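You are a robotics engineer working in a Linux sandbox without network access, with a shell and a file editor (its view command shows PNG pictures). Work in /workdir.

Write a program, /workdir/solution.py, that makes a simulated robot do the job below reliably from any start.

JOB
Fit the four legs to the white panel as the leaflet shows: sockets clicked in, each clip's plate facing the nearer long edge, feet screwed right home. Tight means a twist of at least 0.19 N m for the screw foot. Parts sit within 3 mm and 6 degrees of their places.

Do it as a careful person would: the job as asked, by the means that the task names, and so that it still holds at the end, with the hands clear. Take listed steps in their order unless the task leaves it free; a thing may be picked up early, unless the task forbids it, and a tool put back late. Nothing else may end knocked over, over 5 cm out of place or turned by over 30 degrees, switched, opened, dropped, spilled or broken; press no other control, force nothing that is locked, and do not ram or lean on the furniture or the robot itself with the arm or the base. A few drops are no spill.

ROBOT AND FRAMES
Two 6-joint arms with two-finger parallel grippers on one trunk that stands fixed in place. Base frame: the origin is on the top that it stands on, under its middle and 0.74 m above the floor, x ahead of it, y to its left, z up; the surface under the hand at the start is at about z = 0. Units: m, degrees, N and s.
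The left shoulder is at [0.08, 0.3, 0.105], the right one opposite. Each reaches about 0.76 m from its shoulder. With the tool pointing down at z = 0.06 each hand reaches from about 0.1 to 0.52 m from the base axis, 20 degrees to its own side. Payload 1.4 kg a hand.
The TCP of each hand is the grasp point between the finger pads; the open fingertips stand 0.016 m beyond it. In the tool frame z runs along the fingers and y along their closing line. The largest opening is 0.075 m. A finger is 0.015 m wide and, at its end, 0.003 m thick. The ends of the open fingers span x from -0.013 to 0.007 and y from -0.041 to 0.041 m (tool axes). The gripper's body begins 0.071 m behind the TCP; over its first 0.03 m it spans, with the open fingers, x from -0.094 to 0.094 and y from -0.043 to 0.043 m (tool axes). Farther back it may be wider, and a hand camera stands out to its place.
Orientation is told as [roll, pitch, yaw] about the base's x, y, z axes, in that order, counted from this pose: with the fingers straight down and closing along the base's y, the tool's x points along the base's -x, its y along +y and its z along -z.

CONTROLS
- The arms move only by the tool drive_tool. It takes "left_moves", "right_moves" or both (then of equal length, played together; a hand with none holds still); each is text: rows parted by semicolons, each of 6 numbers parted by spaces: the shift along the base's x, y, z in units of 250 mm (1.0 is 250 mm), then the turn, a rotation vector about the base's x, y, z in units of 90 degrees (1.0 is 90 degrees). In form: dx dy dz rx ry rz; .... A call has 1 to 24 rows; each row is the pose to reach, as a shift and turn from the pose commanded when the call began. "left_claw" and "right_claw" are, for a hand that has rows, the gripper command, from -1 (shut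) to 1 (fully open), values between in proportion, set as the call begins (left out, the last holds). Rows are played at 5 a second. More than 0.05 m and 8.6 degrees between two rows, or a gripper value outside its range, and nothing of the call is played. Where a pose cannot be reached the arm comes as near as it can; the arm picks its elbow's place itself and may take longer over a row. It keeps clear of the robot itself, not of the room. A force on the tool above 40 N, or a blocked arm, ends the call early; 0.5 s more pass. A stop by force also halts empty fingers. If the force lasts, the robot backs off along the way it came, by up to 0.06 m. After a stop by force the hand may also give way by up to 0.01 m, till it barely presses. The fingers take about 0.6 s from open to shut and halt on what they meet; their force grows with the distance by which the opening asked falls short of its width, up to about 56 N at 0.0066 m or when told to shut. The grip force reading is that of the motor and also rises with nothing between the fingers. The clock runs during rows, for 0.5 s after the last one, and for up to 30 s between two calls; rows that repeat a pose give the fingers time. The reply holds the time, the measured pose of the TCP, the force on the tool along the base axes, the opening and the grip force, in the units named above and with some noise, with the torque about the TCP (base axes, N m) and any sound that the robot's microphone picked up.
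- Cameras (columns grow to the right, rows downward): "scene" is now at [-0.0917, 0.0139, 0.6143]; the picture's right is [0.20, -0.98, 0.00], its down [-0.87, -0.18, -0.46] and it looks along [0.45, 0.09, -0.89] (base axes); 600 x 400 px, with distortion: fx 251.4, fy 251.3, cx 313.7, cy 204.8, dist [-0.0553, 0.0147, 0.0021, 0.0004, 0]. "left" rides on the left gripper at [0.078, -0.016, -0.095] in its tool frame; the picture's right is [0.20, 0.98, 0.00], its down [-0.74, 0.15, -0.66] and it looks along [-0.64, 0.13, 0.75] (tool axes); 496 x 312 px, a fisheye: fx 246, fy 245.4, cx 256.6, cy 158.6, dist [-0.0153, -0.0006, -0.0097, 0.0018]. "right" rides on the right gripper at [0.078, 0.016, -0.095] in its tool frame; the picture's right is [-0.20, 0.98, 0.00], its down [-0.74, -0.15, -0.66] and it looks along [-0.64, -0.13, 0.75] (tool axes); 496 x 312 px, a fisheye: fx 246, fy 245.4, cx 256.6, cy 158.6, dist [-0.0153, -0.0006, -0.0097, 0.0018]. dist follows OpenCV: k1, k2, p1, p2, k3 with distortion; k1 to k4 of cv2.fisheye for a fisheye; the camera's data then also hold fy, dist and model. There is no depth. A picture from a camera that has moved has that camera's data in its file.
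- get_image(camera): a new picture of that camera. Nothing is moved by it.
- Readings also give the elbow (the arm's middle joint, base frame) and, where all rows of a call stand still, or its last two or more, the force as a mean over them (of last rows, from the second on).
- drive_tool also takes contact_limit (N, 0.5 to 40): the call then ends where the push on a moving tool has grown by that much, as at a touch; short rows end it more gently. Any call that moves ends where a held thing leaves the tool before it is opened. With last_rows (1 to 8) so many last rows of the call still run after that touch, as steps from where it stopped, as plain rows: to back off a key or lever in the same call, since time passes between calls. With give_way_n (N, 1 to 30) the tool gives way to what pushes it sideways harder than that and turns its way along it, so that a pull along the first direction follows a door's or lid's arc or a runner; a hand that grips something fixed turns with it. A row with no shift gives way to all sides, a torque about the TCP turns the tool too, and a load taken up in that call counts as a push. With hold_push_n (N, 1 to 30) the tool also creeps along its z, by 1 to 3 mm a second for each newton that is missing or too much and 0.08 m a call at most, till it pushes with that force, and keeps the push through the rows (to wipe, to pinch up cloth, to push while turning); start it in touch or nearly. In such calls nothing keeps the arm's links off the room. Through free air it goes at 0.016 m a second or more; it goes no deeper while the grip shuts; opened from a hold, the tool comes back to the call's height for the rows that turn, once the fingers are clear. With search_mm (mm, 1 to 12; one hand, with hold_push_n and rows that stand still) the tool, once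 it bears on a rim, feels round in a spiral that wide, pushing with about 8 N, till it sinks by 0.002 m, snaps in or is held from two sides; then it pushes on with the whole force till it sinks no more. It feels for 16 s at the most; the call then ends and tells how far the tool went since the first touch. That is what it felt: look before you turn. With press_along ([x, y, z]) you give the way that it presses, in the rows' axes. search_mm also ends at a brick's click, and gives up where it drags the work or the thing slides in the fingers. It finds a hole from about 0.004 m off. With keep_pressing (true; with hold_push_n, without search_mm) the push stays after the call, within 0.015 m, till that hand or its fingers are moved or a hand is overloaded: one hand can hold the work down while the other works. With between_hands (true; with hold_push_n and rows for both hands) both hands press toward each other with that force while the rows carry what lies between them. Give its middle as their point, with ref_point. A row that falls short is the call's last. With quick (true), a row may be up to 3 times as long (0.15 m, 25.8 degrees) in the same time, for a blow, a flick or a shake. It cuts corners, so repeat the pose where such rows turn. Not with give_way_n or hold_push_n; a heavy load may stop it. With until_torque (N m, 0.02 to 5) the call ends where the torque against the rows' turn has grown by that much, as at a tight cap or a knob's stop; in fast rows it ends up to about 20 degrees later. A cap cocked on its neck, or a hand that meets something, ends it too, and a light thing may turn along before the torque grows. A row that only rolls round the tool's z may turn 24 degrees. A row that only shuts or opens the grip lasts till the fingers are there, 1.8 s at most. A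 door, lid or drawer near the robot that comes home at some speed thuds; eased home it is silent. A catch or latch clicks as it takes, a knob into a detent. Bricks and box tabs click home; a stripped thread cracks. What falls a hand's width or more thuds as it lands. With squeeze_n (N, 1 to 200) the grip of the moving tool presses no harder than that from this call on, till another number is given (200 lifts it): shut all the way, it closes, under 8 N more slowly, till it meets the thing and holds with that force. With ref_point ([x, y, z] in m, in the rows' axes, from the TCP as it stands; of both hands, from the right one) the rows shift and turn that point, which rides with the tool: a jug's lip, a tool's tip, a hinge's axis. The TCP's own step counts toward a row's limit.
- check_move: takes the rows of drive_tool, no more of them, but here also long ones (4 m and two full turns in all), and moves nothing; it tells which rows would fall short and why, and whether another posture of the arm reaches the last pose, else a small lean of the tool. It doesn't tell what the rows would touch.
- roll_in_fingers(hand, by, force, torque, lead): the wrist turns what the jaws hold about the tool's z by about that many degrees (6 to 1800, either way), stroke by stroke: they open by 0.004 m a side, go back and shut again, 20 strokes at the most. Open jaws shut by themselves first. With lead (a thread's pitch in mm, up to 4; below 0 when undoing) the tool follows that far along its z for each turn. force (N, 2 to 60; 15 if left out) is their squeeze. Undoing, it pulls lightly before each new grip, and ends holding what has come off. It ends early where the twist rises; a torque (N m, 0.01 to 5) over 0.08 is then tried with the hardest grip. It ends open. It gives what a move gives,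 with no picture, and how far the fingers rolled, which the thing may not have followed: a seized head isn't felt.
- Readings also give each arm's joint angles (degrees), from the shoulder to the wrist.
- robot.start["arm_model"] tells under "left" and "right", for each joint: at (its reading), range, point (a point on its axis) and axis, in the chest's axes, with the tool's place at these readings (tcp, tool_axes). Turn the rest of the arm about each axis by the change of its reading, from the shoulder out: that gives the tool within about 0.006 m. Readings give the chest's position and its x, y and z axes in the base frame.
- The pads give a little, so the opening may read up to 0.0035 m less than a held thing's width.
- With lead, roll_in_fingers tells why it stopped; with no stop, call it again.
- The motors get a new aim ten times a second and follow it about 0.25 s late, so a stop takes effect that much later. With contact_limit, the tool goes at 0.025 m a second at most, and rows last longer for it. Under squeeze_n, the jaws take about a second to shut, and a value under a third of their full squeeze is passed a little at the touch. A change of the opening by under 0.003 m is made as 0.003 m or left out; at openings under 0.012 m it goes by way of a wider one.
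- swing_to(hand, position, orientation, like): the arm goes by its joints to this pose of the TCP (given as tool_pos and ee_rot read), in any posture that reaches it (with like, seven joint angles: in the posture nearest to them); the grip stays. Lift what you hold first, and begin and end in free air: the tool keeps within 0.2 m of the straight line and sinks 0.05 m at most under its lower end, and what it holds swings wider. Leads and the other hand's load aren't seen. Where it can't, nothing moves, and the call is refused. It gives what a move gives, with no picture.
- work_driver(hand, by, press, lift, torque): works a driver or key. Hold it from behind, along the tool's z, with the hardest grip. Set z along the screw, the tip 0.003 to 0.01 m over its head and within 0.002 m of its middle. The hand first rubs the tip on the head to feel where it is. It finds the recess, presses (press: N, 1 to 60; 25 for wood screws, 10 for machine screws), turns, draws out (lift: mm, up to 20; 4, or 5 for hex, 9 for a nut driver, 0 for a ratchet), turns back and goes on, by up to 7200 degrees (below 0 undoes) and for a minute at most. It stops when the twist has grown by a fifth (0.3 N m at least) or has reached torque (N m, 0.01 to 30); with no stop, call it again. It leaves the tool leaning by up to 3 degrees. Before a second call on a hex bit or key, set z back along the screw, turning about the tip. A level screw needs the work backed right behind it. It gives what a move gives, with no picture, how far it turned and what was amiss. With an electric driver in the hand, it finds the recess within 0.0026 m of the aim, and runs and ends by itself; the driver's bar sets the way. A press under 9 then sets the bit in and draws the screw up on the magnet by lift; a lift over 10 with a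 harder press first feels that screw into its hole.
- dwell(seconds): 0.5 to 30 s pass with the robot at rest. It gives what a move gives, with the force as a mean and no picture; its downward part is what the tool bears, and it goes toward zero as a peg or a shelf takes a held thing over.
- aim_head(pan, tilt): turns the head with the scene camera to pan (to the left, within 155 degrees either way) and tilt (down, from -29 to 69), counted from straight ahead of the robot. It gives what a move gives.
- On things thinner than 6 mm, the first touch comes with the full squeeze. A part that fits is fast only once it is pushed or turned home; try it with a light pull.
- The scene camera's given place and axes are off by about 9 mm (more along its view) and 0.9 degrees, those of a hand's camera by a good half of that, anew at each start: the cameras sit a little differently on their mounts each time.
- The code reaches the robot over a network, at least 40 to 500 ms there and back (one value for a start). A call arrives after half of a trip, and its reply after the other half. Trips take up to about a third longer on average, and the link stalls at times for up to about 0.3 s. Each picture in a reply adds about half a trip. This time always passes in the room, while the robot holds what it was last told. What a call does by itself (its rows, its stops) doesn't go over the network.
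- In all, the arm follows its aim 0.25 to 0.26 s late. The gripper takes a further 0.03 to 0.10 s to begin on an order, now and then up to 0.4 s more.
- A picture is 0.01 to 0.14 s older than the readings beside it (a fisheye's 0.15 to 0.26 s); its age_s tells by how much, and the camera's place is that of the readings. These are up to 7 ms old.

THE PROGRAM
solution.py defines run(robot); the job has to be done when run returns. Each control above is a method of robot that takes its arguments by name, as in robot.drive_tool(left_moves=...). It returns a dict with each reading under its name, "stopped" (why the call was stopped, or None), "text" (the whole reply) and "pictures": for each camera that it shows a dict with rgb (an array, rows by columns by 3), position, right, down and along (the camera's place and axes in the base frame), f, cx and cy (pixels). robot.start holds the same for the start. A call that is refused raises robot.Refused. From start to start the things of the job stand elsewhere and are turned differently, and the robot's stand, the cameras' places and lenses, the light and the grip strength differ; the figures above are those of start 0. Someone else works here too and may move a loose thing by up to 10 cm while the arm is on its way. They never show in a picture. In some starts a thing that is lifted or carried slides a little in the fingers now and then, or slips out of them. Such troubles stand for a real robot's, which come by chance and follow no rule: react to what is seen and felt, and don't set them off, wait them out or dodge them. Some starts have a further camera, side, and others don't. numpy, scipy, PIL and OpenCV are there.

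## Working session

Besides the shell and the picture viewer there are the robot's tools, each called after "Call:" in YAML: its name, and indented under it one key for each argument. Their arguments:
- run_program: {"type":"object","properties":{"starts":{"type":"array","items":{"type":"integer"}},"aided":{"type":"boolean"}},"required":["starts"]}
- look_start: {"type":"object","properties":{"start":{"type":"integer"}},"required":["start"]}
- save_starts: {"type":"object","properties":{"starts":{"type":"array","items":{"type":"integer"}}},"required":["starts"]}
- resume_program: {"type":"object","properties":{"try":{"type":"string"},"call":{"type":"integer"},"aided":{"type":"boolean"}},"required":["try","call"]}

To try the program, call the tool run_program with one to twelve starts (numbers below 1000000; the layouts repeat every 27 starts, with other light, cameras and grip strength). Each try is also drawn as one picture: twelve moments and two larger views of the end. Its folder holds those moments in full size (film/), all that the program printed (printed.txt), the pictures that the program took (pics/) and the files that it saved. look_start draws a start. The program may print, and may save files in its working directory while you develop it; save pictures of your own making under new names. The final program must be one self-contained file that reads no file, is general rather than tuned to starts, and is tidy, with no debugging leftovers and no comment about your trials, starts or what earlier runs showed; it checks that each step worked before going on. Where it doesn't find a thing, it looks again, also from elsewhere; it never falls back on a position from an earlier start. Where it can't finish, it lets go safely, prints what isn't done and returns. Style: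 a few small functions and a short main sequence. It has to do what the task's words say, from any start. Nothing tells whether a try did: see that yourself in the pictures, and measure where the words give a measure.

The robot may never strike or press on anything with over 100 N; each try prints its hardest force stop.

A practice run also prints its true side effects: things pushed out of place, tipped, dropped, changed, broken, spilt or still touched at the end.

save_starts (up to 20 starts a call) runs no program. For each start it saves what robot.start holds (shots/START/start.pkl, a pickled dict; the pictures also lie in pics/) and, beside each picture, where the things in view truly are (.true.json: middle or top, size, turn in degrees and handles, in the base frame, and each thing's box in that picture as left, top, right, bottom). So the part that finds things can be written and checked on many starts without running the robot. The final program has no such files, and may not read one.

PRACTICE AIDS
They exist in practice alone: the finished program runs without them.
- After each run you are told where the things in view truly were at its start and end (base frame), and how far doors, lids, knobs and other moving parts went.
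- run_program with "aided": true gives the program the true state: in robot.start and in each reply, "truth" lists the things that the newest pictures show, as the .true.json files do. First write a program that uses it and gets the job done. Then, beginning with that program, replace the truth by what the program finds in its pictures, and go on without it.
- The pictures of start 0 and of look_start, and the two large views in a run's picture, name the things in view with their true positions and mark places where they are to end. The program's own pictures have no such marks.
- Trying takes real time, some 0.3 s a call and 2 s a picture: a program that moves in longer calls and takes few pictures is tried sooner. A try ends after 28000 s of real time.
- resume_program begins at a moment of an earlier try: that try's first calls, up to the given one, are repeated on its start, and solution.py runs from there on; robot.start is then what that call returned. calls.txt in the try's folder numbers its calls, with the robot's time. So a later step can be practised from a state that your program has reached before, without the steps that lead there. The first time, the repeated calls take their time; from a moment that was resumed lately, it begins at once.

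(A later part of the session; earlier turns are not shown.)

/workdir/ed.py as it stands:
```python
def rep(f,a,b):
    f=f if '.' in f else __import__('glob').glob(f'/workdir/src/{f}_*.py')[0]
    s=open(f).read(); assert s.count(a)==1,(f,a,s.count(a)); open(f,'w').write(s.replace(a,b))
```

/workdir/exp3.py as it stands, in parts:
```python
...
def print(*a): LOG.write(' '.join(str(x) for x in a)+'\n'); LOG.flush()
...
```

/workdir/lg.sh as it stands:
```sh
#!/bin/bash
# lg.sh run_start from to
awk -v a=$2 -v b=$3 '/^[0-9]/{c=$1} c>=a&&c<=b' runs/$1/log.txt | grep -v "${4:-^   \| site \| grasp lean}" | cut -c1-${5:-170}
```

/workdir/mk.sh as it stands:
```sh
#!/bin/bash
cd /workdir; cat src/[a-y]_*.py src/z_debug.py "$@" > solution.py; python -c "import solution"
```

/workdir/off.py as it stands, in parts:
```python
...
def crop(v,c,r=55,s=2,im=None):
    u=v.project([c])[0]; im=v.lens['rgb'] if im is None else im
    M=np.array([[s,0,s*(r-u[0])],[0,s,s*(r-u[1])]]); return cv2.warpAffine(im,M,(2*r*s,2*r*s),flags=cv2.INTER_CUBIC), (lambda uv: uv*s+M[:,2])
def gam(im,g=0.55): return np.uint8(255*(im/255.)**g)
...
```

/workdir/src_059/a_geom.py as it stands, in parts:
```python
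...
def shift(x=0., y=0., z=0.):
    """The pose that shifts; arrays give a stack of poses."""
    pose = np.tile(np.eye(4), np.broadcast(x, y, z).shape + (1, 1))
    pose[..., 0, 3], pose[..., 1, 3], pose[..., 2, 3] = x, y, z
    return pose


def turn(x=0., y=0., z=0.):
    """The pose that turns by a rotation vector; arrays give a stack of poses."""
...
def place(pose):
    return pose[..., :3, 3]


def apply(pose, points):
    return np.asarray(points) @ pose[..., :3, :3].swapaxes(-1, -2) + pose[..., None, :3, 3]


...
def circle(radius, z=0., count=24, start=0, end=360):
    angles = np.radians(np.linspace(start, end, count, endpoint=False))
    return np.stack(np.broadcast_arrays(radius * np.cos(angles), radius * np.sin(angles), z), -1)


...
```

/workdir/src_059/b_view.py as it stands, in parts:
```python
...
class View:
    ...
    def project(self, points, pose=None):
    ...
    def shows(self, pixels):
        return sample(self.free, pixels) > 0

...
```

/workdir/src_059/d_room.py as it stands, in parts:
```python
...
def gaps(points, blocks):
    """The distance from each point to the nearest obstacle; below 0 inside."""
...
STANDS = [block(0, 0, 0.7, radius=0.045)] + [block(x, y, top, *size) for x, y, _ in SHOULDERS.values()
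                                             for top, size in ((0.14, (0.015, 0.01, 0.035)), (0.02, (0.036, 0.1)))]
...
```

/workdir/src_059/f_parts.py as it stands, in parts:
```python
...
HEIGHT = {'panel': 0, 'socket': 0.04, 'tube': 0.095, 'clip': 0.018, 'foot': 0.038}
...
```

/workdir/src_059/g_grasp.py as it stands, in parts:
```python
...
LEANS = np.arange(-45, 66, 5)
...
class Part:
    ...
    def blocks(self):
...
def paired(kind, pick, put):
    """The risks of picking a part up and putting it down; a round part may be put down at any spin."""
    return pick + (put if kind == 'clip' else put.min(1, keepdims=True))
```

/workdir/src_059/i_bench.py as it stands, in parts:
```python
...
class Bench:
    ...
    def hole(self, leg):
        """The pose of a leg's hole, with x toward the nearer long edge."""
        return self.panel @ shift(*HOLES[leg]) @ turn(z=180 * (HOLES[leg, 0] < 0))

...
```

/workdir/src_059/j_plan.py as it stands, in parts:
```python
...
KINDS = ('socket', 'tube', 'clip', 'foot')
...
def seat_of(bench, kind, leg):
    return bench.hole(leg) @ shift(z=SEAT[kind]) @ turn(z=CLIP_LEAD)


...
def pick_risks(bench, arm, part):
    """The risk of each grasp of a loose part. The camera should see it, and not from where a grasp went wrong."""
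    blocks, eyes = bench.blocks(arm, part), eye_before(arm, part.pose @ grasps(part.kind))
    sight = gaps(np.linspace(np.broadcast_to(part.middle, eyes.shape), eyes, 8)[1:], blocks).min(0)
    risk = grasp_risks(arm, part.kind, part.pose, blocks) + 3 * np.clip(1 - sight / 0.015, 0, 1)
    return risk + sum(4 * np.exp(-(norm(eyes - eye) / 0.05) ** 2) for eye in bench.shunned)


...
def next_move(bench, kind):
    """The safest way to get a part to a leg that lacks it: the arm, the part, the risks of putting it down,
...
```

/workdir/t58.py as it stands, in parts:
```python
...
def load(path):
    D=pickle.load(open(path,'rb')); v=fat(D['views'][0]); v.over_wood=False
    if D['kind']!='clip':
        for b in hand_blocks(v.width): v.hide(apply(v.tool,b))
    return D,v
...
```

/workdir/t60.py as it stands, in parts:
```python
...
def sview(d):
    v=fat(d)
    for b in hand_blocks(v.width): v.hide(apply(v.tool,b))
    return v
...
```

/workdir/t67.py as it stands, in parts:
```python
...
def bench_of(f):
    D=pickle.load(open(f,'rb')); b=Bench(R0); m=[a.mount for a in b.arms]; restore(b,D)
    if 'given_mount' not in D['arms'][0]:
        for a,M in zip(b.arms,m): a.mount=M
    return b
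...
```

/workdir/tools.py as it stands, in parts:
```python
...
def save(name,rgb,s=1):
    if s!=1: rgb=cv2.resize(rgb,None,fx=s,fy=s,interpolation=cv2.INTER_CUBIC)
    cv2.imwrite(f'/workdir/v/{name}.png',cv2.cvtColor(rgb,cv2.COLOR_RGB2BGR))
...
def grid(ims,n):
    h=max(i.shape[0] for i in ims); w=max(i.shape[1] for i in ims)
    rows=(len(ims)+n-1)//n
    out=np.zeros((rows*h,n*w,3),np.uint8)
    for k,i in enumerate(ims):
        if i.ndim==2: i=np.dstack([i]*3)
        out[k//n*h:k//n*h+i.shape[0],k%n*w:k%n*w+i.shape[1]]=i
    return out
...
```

```bash
cd /workdir && cat t60.py t99.py t65.py t95.py; ls runs/059_start412 | grep -v shot_ | tr '\n' ' '; ls runs/059_start408 | grep -v shot_ | tr '\n' ' '
```

```text
from off import *
S.DEBUG=lambda *a,**k:None
def sview(d):
    v=fat(d)
    for b in hand_blocks(v.width): v.hide(apply(v.tool,b))
    return v
if __name__=='__main__':
    ims=[]
    D=pickle.load(open('runs/038_start235/shot_258_lost.pkl','rb')); v=sview(D['views'][0])
    P,s=find_part([v],'socket',centre_of('socket',D['pose'])); print(s)
    im,f=crop(v,centre_of('socket',P),85,2); im=gam(im,0.7); px=v.project(apply(P,outline_in(v,'socket',P)[0]))
    for q,ok in zip(f(px),v.shows(px)): cv2.circle(im,tuple(np.int32(q.round())),1*int(ok),(255,0,0),-1)
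    ims.append(im)
    D=pickle.load(open('runs/038_start296/survey_700.pkl','rb')); V=[sview(d) for d in D['views']]
    print([(t['name'],t['centre'],t['tilt']) for t in D['truth'] if 'tube' in t['name']])
    c=np.array([0.092,0.501,0.048])
    for v in best_views(V,c): ims.append(gam(crop(v,c,85,2)[0],0.7)); print(find_part([v],'tube',c,0.012)[1])
    print(find_part(best_views(V,c),'tube',c,0.012)[1])
    wood, black, grey, white = sum(colours(view, 0.035) for view in V)
    share=cv2.GaussianBlur(black / (black + 2 * wood + white + 0.5), (0, 0), 2)
    i=np.unravel_index(norm(MAP-c[:2]).argmin(),share.shape); print(share[i[0]-4:i[0]+5:2,i[1]-4:i[1]+5:2].round(2))
    ims.append(np.uint8(share*255)); 
    print(peaks(share,0.3,TABLE))
    tools.save('a',tools.grid(ims,3),1.2)
from t60 import *
ims=[]
for f,c in ('runs/059_start412/survey_619.pkl',[0.141,0.386,0.016]),('runs/059_start408/survey_1963.pkl',[0.342,0.372,0.034]):
    E=pickle.load(open(f,'rb')); W=[sview(d) for d in E['views']]
    V=sorted(W,key=lambda v:v.shows(v.project(circle(0.04)+c)).mean()**2/norm(place(v.pose)-c))[-4:]
    ims+=[gam(crop(v,c,75,2)[0],0.7) for v in V]
tools.save('a',tools.grid(ims,4),1)
from t60 import *
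import glob, sys, time
from multiprocessing import Pool
def one(f):
    D=pickle.load(open(f,'rb')); V=[sview(d) for d in D['views']]
    for v in V: v.mingled=()
    fixed=D['fixed'] if D['calls']>200 else panel_blocks(D['panel'])+find_leaflet(V,D['panel'])
    wanted=[k for k in KINDS for leg in D['legs'] if k not in leg]
    log=[]; S.DEBUG=lambda *a,**k: log.append(a)
    t0=time.time(); parts=loose_parts(V,fixed,wanted); dt=time.time()-t0
    scores=[a[2] for a in log if a[0]=='site']; out=[]
    T=[t for t in D['truth'] if t['name'] in KIND]
    pn=D['panel']; 
    C=np.array([centre_of(p.kind,p.pose) for p in parts]); N=np.array([min((t['centre'] for t in T),key=lambda x:norm(c-x)) for c in C])
    A=np.c_[C[:,:2]-[.3,.1],np.ones(len(C))]; W=np.linalg.solve(A.T@A+np.diag([.01,.01,0]),A.T@(N-C)) if len(C)>5 else np.zeros((3,3))
    for p,s,c in zip(parts,scores,C+A@W):
        t=min((t for t in T if KIND[t['name']]==p.kind),key=lambda t:norm(c-t['centre']))
        if norm(c-t['centre'])>0.009 or abs(tilt_of(p.pose)-t['tilt'])>12 or t['tilt']>45: out.append('%s %.2f at %s off %s tilt %d/%d'%(p.kind,s,c.round(3),MM(c-t['centre']).round(),tilt_of(p.pose),t['tilt']))
    return '%s %ds n %d/%d min %.2f lead %.2f %s'%(f[5:-4],dt,len(parts),len(wanted),min(scores+[1]),min([1]+[a[2]-max([0]+[v for k,v in a[3].items() if k!=a[1]]) for a in log if a[0]=='site']),out)
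if __name__=='__main__':
    fs=sorted(glob.glob(sys.argv[1]))
    for r in Pool(2).imap(one,fs): print(r,flush=True)
from t60 import *
import sys
ims=[]
def draw(v,P,kind,r=110,z=2):
    im,f=crop(v,centre_of(kind,P),r,z); im=gam(im,0.6); px=v.project(apply(P,outline_in(v,kind,P)[0]))
    for q,ok in zip(f(px),v.shows(px)): cv2.circle(im,tuple(np.int32(q.round())),1*int(ok),(255,0,0),-1)
    return im
for f in sys.argv[1:]:
    D=pickle.load(open(f,'rb')); v=sview(D['views'][0])
    ims.append(draw(v,D['pose'],D['kind']))
tools.save('a',tools.grid(ims,3),1)
cal.pkl calls.txt film film.png log.txt pics printed.txt solution.py state_1082.pkl state_1166.pkl state_1262.pkl state_158.pkl state_208.pkl state_253.pkl state_308.pkl state_361.pkl state_408.pkl state_458.pkl state_506.pkl state_620.pkl state_704.pkl state_800.pkl state_893.pkl state_989.pkl survey_1081.pkl survey_1165.pkl survey_1261.pkl survey_157.pkl survey_619.pkl survey_703.pkl survey_799.pkl survey_892.pkl survey_988.pkl trace.txt cal.pkl calls.txt film film.png log.txt pics printed.txt solution.py state_1051.pkl state_1156.pkl state_1207.pkl state_1382.pkl state_1434.pkl state_155.pkl state_1570.pkl state_1623.pkl state_1781.pkl state_1964.pkl state_203.pkl state_2048.pkl state_2144.pkl state_2237.pkl state_2333.pkl state_2426.pkl state_2510.pkl state_257.pkl state_2606.pkl state_310.pkl state_435.pkl state_484.pkl state_538.pkl state_592.pkl state_648.pkl state_837.pkl state_912.pkl survey_154.pkl survey_1963.pkl survey_2047.pkl survey_2143.pkl survey_2236.pkl survey_2332.pkl survey_2425.pkl survey_2509.pkl survey_2605.pkl trace.txt 
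```

```bash
cd /workdir && grep -h "FAILED" runs/0{38,44,48,55,59}_start*/log.txt | cut -d' ' -f3- | sort | uniq -c | sort -rn; ./lg.sh 059_start412 506 625 "site\|^   [a-z]* \[" 150 | head -50; grep -c "" runs/059_start412/printed.txt; cat off.py | head -40
```

```text
     22 no foot can be got to its place
     15 no tube can be got to its place
     13 the fingers missed a foot
      9 a socket is no longer where it was
      8 a clip does not go into its place
      6 the hand was stopped while it turned a foot
      6 no clip can be got to its place
      6 a foot does not come tight
      5 the fingers met something at a socket
      5 no free way for the left arm
      5 a pose is out of the right arm's reach
      5 a foot is no longer where it was
      5 a clip is no longer where it was
      4 the left arm was stopped on its way
      4 no socket can be got to its place
      4 a pose is out of the left arm's reach
      4 a foot has not stayed in its place
      4 a foot does not go into its place
      4 a clip cannot be put down as it is held
      3 the fingers met something at a tube
      3 a clip sticks on the way to its place
      2 a tube does not go into its place
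      2 a clip stays askew
      1 the fingers missed a clip
      1 the fingers met something at a foot
      1 the fingers met something at a clip
      1 a tube sticks on the way to its place
      1 a tube slipped from the fingers
      1 a foot cannot be grasped
506 CHECKPOINT
506 move tube leg 3 risk 0.5693 left [0.1016 0.4461 0.048 ] direct
507   grasp lean 15 risk 0.5693 [ 73. -33. 134.  62.  -8. -25.]
510   look 0.8437 [0.101 0.447 0.05 ] tilt 1 | ok off [-11   3   2] tilt 0 yaw 41
510   grasp lean 15 risk 0.6082 [ 73. -33. 134.  62.  -8. -25.]
513   look 0.8342 [0.101 0.447 0.05 ] tilt 1 | ok off [-11   3   2] tilt 0 yaw 41
513   grasp lean 15 risk 0.6196 [ 73. -33. 134.  62.  -8. -25.]
516   look 0.8199 [0.101 0.447 0.05 ] tilt 1 | ok off [-12   3   2] tilt 0 yaw 41
516   grasp lean 15 risk 0.6715 [ 73. -33. 134.  62.  -8. -25.]
521   shut [-0.1 -0.3 -0.6] [-0.1 -0.3 -0.7] 31
526   fits 0.6576 0.6629
526   load [ 0.  -0.8 -1.3] [ 0.6 -0.5 -0.2] 31 [0.1   0.445 0.096] tilt 1 | ok off [-10   2   4] tilt 0 yaw 41
526   carry risk 0.2091 [ 14. -17. 108.  73.  -1.  -1.]
527 !! drive_tool stopped in row 7 (left hand): the held thing left the tool; the commanded pose is now the measured one
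528 FAILED the left arm was stopped on its way
619 survey
620 CHECKPOINT
620 FAILED no tube can be got to its place
5
import solution as S, numpy as np, pickle, tools, cv2
from solution import *
S.DEBUG=print
def fat(d):
    v=View(d['lens'],d['pose']); v.__dict__.update({k:x for k,x in d.items() if k not in('rgb','free')}); return v
class R0:
    start=tools.load(0)
def arm_of(side): return Arm(R0,side)
def data(run):
    D=pickle.load(open(f'runs/{run}/data.pkl','rb')); A={}
    for h,c in D['cal'].items():
        a=A[h]=arm_of(h); a.offsets,a.sag,a.base,a.mount=c
    D['arms']=A
    for k in('close','survey'):
        D[k]=[A[d['who']].locate(fat(d)) if d['who'] in A else fat(d) for d in D[k]]
    return D
def crop(v,c,r=55,s=2,im=None):
    u=v.project([c])[0]; im=v.lens['rgb'] if im is None else im
    M=np.array([[s,0,s*(r-u[0])],[0,s,s*(r-u[1])]]); return cv2.warpAffine(im,M,(2*r*s,2*r*s),flags=cv2.INTER_CUBIC), (lambda uv: uv*s+M[:,2])
def gam(im,g=0.55): return np.uint8(255*(im/255.)**g)
def tilt_of(P): return np.degrees(np.arccos(np.clip(P[2,2],-1,1)))
def centre_of(kind,P): return apply(P,[[0.0065*(kind=='clip'),0,HEIGHT[kind]/2]])[0]
def drawfit(v,kind,P,r=55,s=2):
    im,f=crop(v,centre_of(kind,P),r,s); im=gam(im,0.7)
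    pts=outline_in(v,kind,P)[0]
    for u in f(v.project(apply(P,pts))): cv2.circle(im,tuple(np.int32(u.round())),1,(255,0,0),-1)
    return im
def groups(D):
    G={}
    for v in D['close']: G.setdefault(tuple(v.truth['centre']),[]).append(v)
    return [(KIND[g[0].truth['name']],g[0].truth,g) for g in G.values()]
```

```bash
cd /workdir && cat > t100.py <<'E'
from t60 import *
import glob
ims=[]
c=np.array([0.141,0.386,0.016])
E=pickle.load(open('runs/059_start412/survey_619.pkl','rb')); W=[sview(d) for d in E['views']]
print([t for t in E['truth'] if 'tube' in t['name'] and t['tilt']>45])
V=[v for v in W if v.shows(v.project(circle(0.04)+c)).mean()>0.5]
for v in V:
    print((place(v.pose)-c).round(2)); ims.append(gam(crop(v,c,50,3)[0],0.6))
tools.save('a',tools.grid(ims,4),1)
E
python t100.py
```

```text
[{'name': 'leg tube', 'centre': [0.152, 0.384, 0.016], 'size': [0.032, 0.032, 0.095], 'yaw': -21.0, 'tilt': 90, 'foot_top_z': [-0.006, 0.038]}]
[0.09 0.04 0.28]
[0.02 0.11 0.28]
[-0.07  0.14  0.28]
[-0.16  0.12  0.28]
[-0.24  0.07  0.28]
[-0.29 -0.01  0.27]
[0.16 0.17 0.29]
[0.24 0.04 0.29]
[ 0.26 -0.11  0.29]
[ 0.22 -0.25  0.29]
[ 0.12 -0.37  0.29]
[-0.02 -0.43  0.28]
[-0.03 -0.9   0.3 ]
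```

View /workdir/v/a.png

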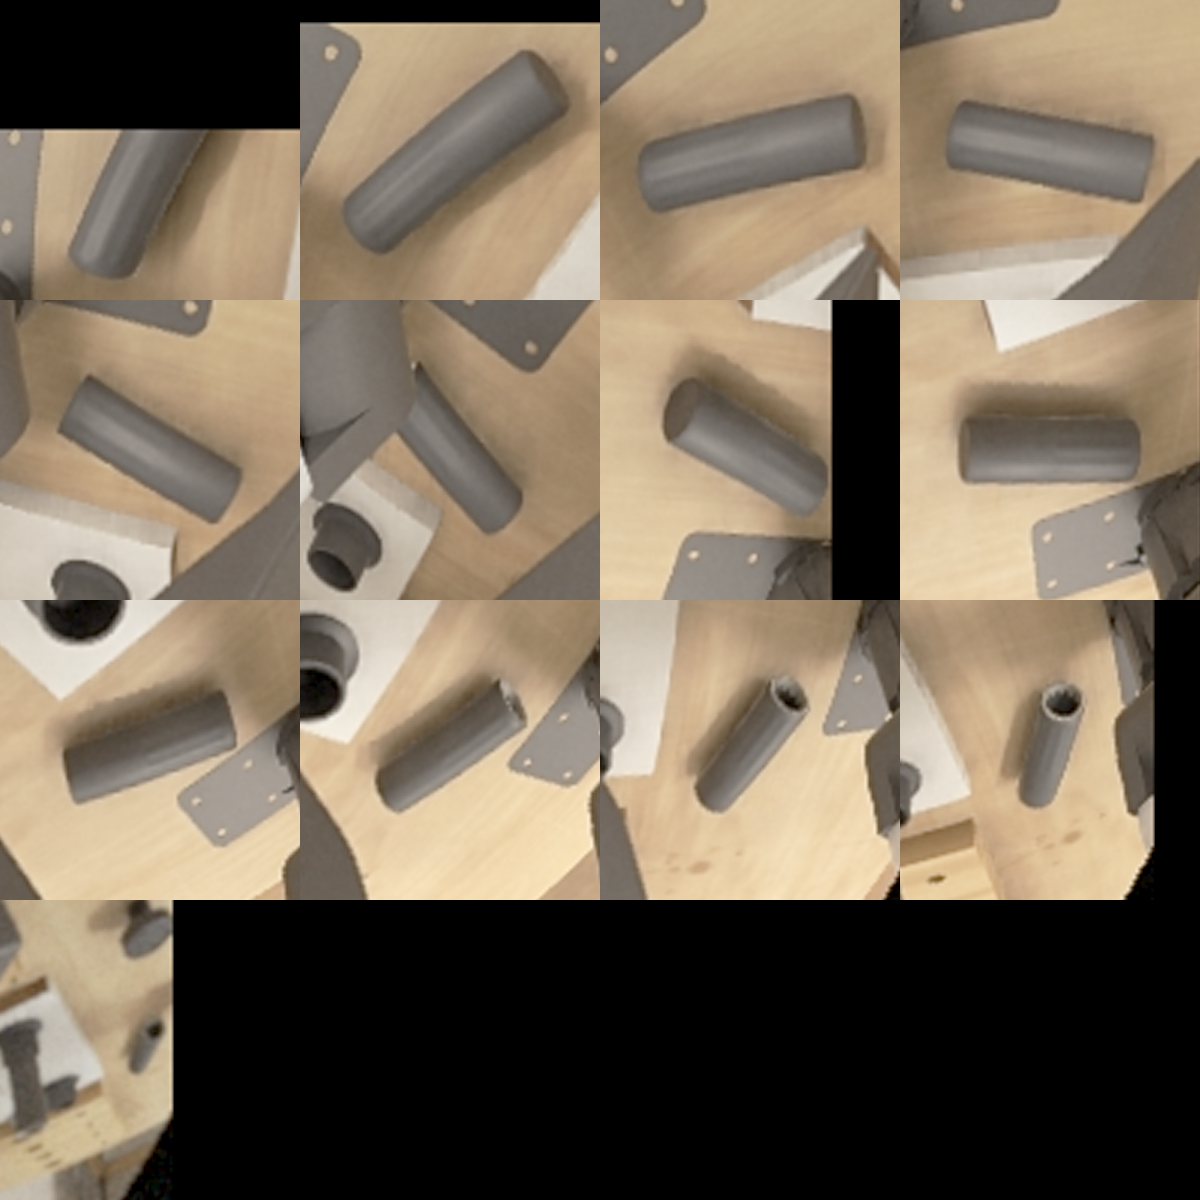

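```bash
cd /workdir && for d in runs/0{32,38,44,48,55,59}_start*; do awk -v d=$d '/ move /{k=$3} /held thing left|slipped/{print d, $1, k}' $d/log.txt; done; grep -c . /dev/null; ./lg.sh 044_start302 395 520 "site\|^   [a-z]* \[" 150 | head -30; cat t67.py | tail -8 >/dev/null
```

```text
runs/044_start302 426 tube
runs/044_start302 429 tube
runs/059_start412 527 tube
0
398   seated [-0.5  0.2  0.8] [-0.8  1.   5.3]
407   fitted 0.6615 [ 3.2 -0.3  0.3] [-0.5 -1.6  0. ] [0.355 0.203 0.071] tilt 2 | ok off [0 3 0] tilt 0 yaw -56
408 CHECKPOINT
408 move tube leg 2 risk 0.1334 left [0.0541 0.5373 0.0462] direct
409   grasp lean 20 risk 0.1334 [ 90. -17. 126.  49.  -1.   3.]
412   look 0.8113 [0.053 0.538 0.048] tilt 1 | ok off [-7  1  0] tilt 0 yaw 78
412   grasp lean 20 risk 0.154 [ 91. -17. 126.  49.  -1.   3.]
415   look 0.8286 [0.052 0.538 0.048] tilt 1 | ok off [-8  1  0] tilt 0 yaw 78
415   grasp lean 20 risk 0.1671 [ 91. -17. 126.  49.  -1.   3.]
418   look 0.8068 [0.052 0.538 0.048] tilt 1 | ok off [-8  1  0] tilt 0 yaw 78
418   grasp lean 20 risk 0.1571 [ 91. -17. 126.  49.  -1.   3.]
423   shut [-0.5  0.7 -0.5] [-0.3  0.8 -1.4] 30.1
426 !! drive_tool stopped in row 1 (left hand): the held thing left the tool; the commanded pose is now the measured one
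429 FAILED a tube slipped from the fingers
520 survey
```

```bash
cd /workdir && python - <<'E'
from ed import rep
rep('g','LEANS = np.arange(-45, 66, 5)','LEANS = np.arange(-75, 81, 5)')
E
./mk.sh; cat > t101.py <<'E'
from t67 import *
def trial(args):
    f,seed=args; kind='tube'; b=bench_of(f); rng=np.random.default_rng(seed)
    keep=[p for p in b.loose if p.kind==kind]; keep=keep[seed%len(keep)]; leg0=seed//4%4
    for k in KINDS[:2]:
        for leg in range(4):
            if k!=kind or leg!=leg0: b.legs[leg][k]=Part(k,seat_of(b,k,leg))
        b.loose=[p for p in b.loose if p.kind!=k]
    b.vacated['tube'].append(place(keep.pose))
    for _ in range(200):
        c=keep.middle+rng.uniform(0,.7)*(place(b.hole(leg0))-keep.middle)+circle(rng.uniform(.0,.08),count=360)[rng.integers(360)]; c[2]=.016
        p=Part(kind,shift(*c)@turn(*circle(90,count=360)[rng.integers(360)])@shift(z=-HEIGHT[kind]/2))
        pts=apply(p.pose,[[0,0,z] for z in np.linspace(.005,.09,6)])
        if gaps(pts*[1,1,0]+[0,0,.04],b.blocks(b.arms[0])[len(b.fixed):]+STANDS).min()>0.017 and gaps(pts*[1,1,0]+[0,0,.015],b.fixed+STANDS).min()>0.0149: break
    b.loose.append(p); log=[]; S.DEBUG=lambda *a,**k: log.append(a)
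    picks=np.array([pick_risks(b,a,p) for a in b.arms]); pl=LEANS[np.isfinite(picks).any((0,2))]
    m=next_move(b,kind)
    if m is None: return np.inf,False,c,pl,None
    r=paired(kind,pick_risks(b,m[0],p),m[2])
    return log[0][5],m[4] is None,c,pl,LEANS[r.min(1).argmin()]
if __name__=='__main__':
    fs=[sorted(glob.glob(d+'/state_*.pkl'),key=lambda p:int(p.split('_')[-1][:-4]))[0] for d in sorted(glob.glob('runs/059_start*'))]
    R=Pool(2).map(trial,[(f,9*s+i) for i,f in enumerate(fs) for s in range(4)])
    for r,d,c,pl,l in R: print(c[:2].round(2),'%.1f'%r,'direct' if d else '',l,pl)
E
time python t101.py
```

```text
[0.1  0.14] inf  None []
[0.26 0.48] 11.9 direct 60 [-75 -70 -65 -60 -55  60  65  70  75  80]
[0.52 0.36] inf  None []
[0.37 0.37] inf  None []
[0.23 0.4 ] inf  None []
[0.41 0.71] inf  None []
[0.39 0.41] 23.6 direct -55 [-75 -70 -65 -60 -55]
[0.05 0.45] 15.4  60 [60 65 70 75 80]
[0.26 0.31] 11.6 direct 60 [-75 -70  60  65  70  75  80]
[0.36 0.45] 12.7 direct 60 [-75 -70 -65 -60 -55  60  65  70  75  80]
[0.46 0.21] inf  None []
[0.33 0.66] inf  None []
[0.49 0.45] inf  None []
[0.27 0.48] 20.5 direct 75 [75 80]
[0.46 0.42] inf  None []
[0.2  0.73] 14.7 direct 60 [-75 -70 -65 -60 -55  60  65  70  75  80]
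[0.09 0.52] 17.1 direct 70 [70 75 80]
[0.32 0.52] 26.0  -55 [-75 -70 -65 -60 -55]
[0.39 0.43] inf  None []
[0.32 0.41] 15.5  60 [-75 -70 -65 -60 -55  60  65  70  75  80]
[0.42 0.35] 27.1 direct -65 [-75 -70 -65]
[0.14 0.31] inf  None []
[0.35 0.47] 15.6 direct 70 [-75  70  75  80]
[0.05 0.5 ] 13.9 direct 60 [60 65 70 75 80]
[0.28 0.44] 12.3 direct 60 [-75 -70 -65 -60 -55  60  65  70  75  80]
[0.37 0.54] inf  None []
[0.15 0.14] inf  None []
[0.19 0.46] 13.0 direct 70 [65 70 75 80]
[0.52 0.47] 25.7 direct -55 [-75 -70 -65 -60 -55]
[0.18 0.38] inf  None []
[0.12 0.41] inf  None []
[0.55 0.56] inf  None []
[0.51 0.52] inf  None []
[0.36 0.58] inf  None []
[0.43 0.45] 17.3 direct 70 [-75 -70  65  70  75  80]
[0.49 0.37] 22.2 direct -55 [-75 -70 -65 -60 -55]
[0.43 0.37] inf  None []
[0.38 0.36] 12.0 direct 60 [-75 -70 -65 -60 -55  60  65  70  75  80]
[0.29 0.37] 30.6 direct -65 [-70 -65]
[0.14 0.23] inf  None []
[0.42 0.53] 25.5 direct 80 [80]
[0.41 0.34] 23.7 direct -55 [-75 -70 -65 -60 -55]
[0.15 0.34] inf  None []
[0.43 0.41] inf  None []
[0.23 0.34] inf  None []
[0.17 0.43] 13.4 direct 65 [-75 -70 -65  65  70  75  80]
[0.49 0.53] inf  None []
[0.46 0.35] 37.3 direct -75 [-75]
real	0m14.945s
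user	0m28.283s
sys	0m0.682s
```

```bash
cd /workdir && python - <<'E'
from ed import rep
rep('g','LEANS = np.arange(-75, 81, 5)','LEANS = np.arange(-45, 66, 5)')
E
./mk.sh
```

```text
(no output)
```

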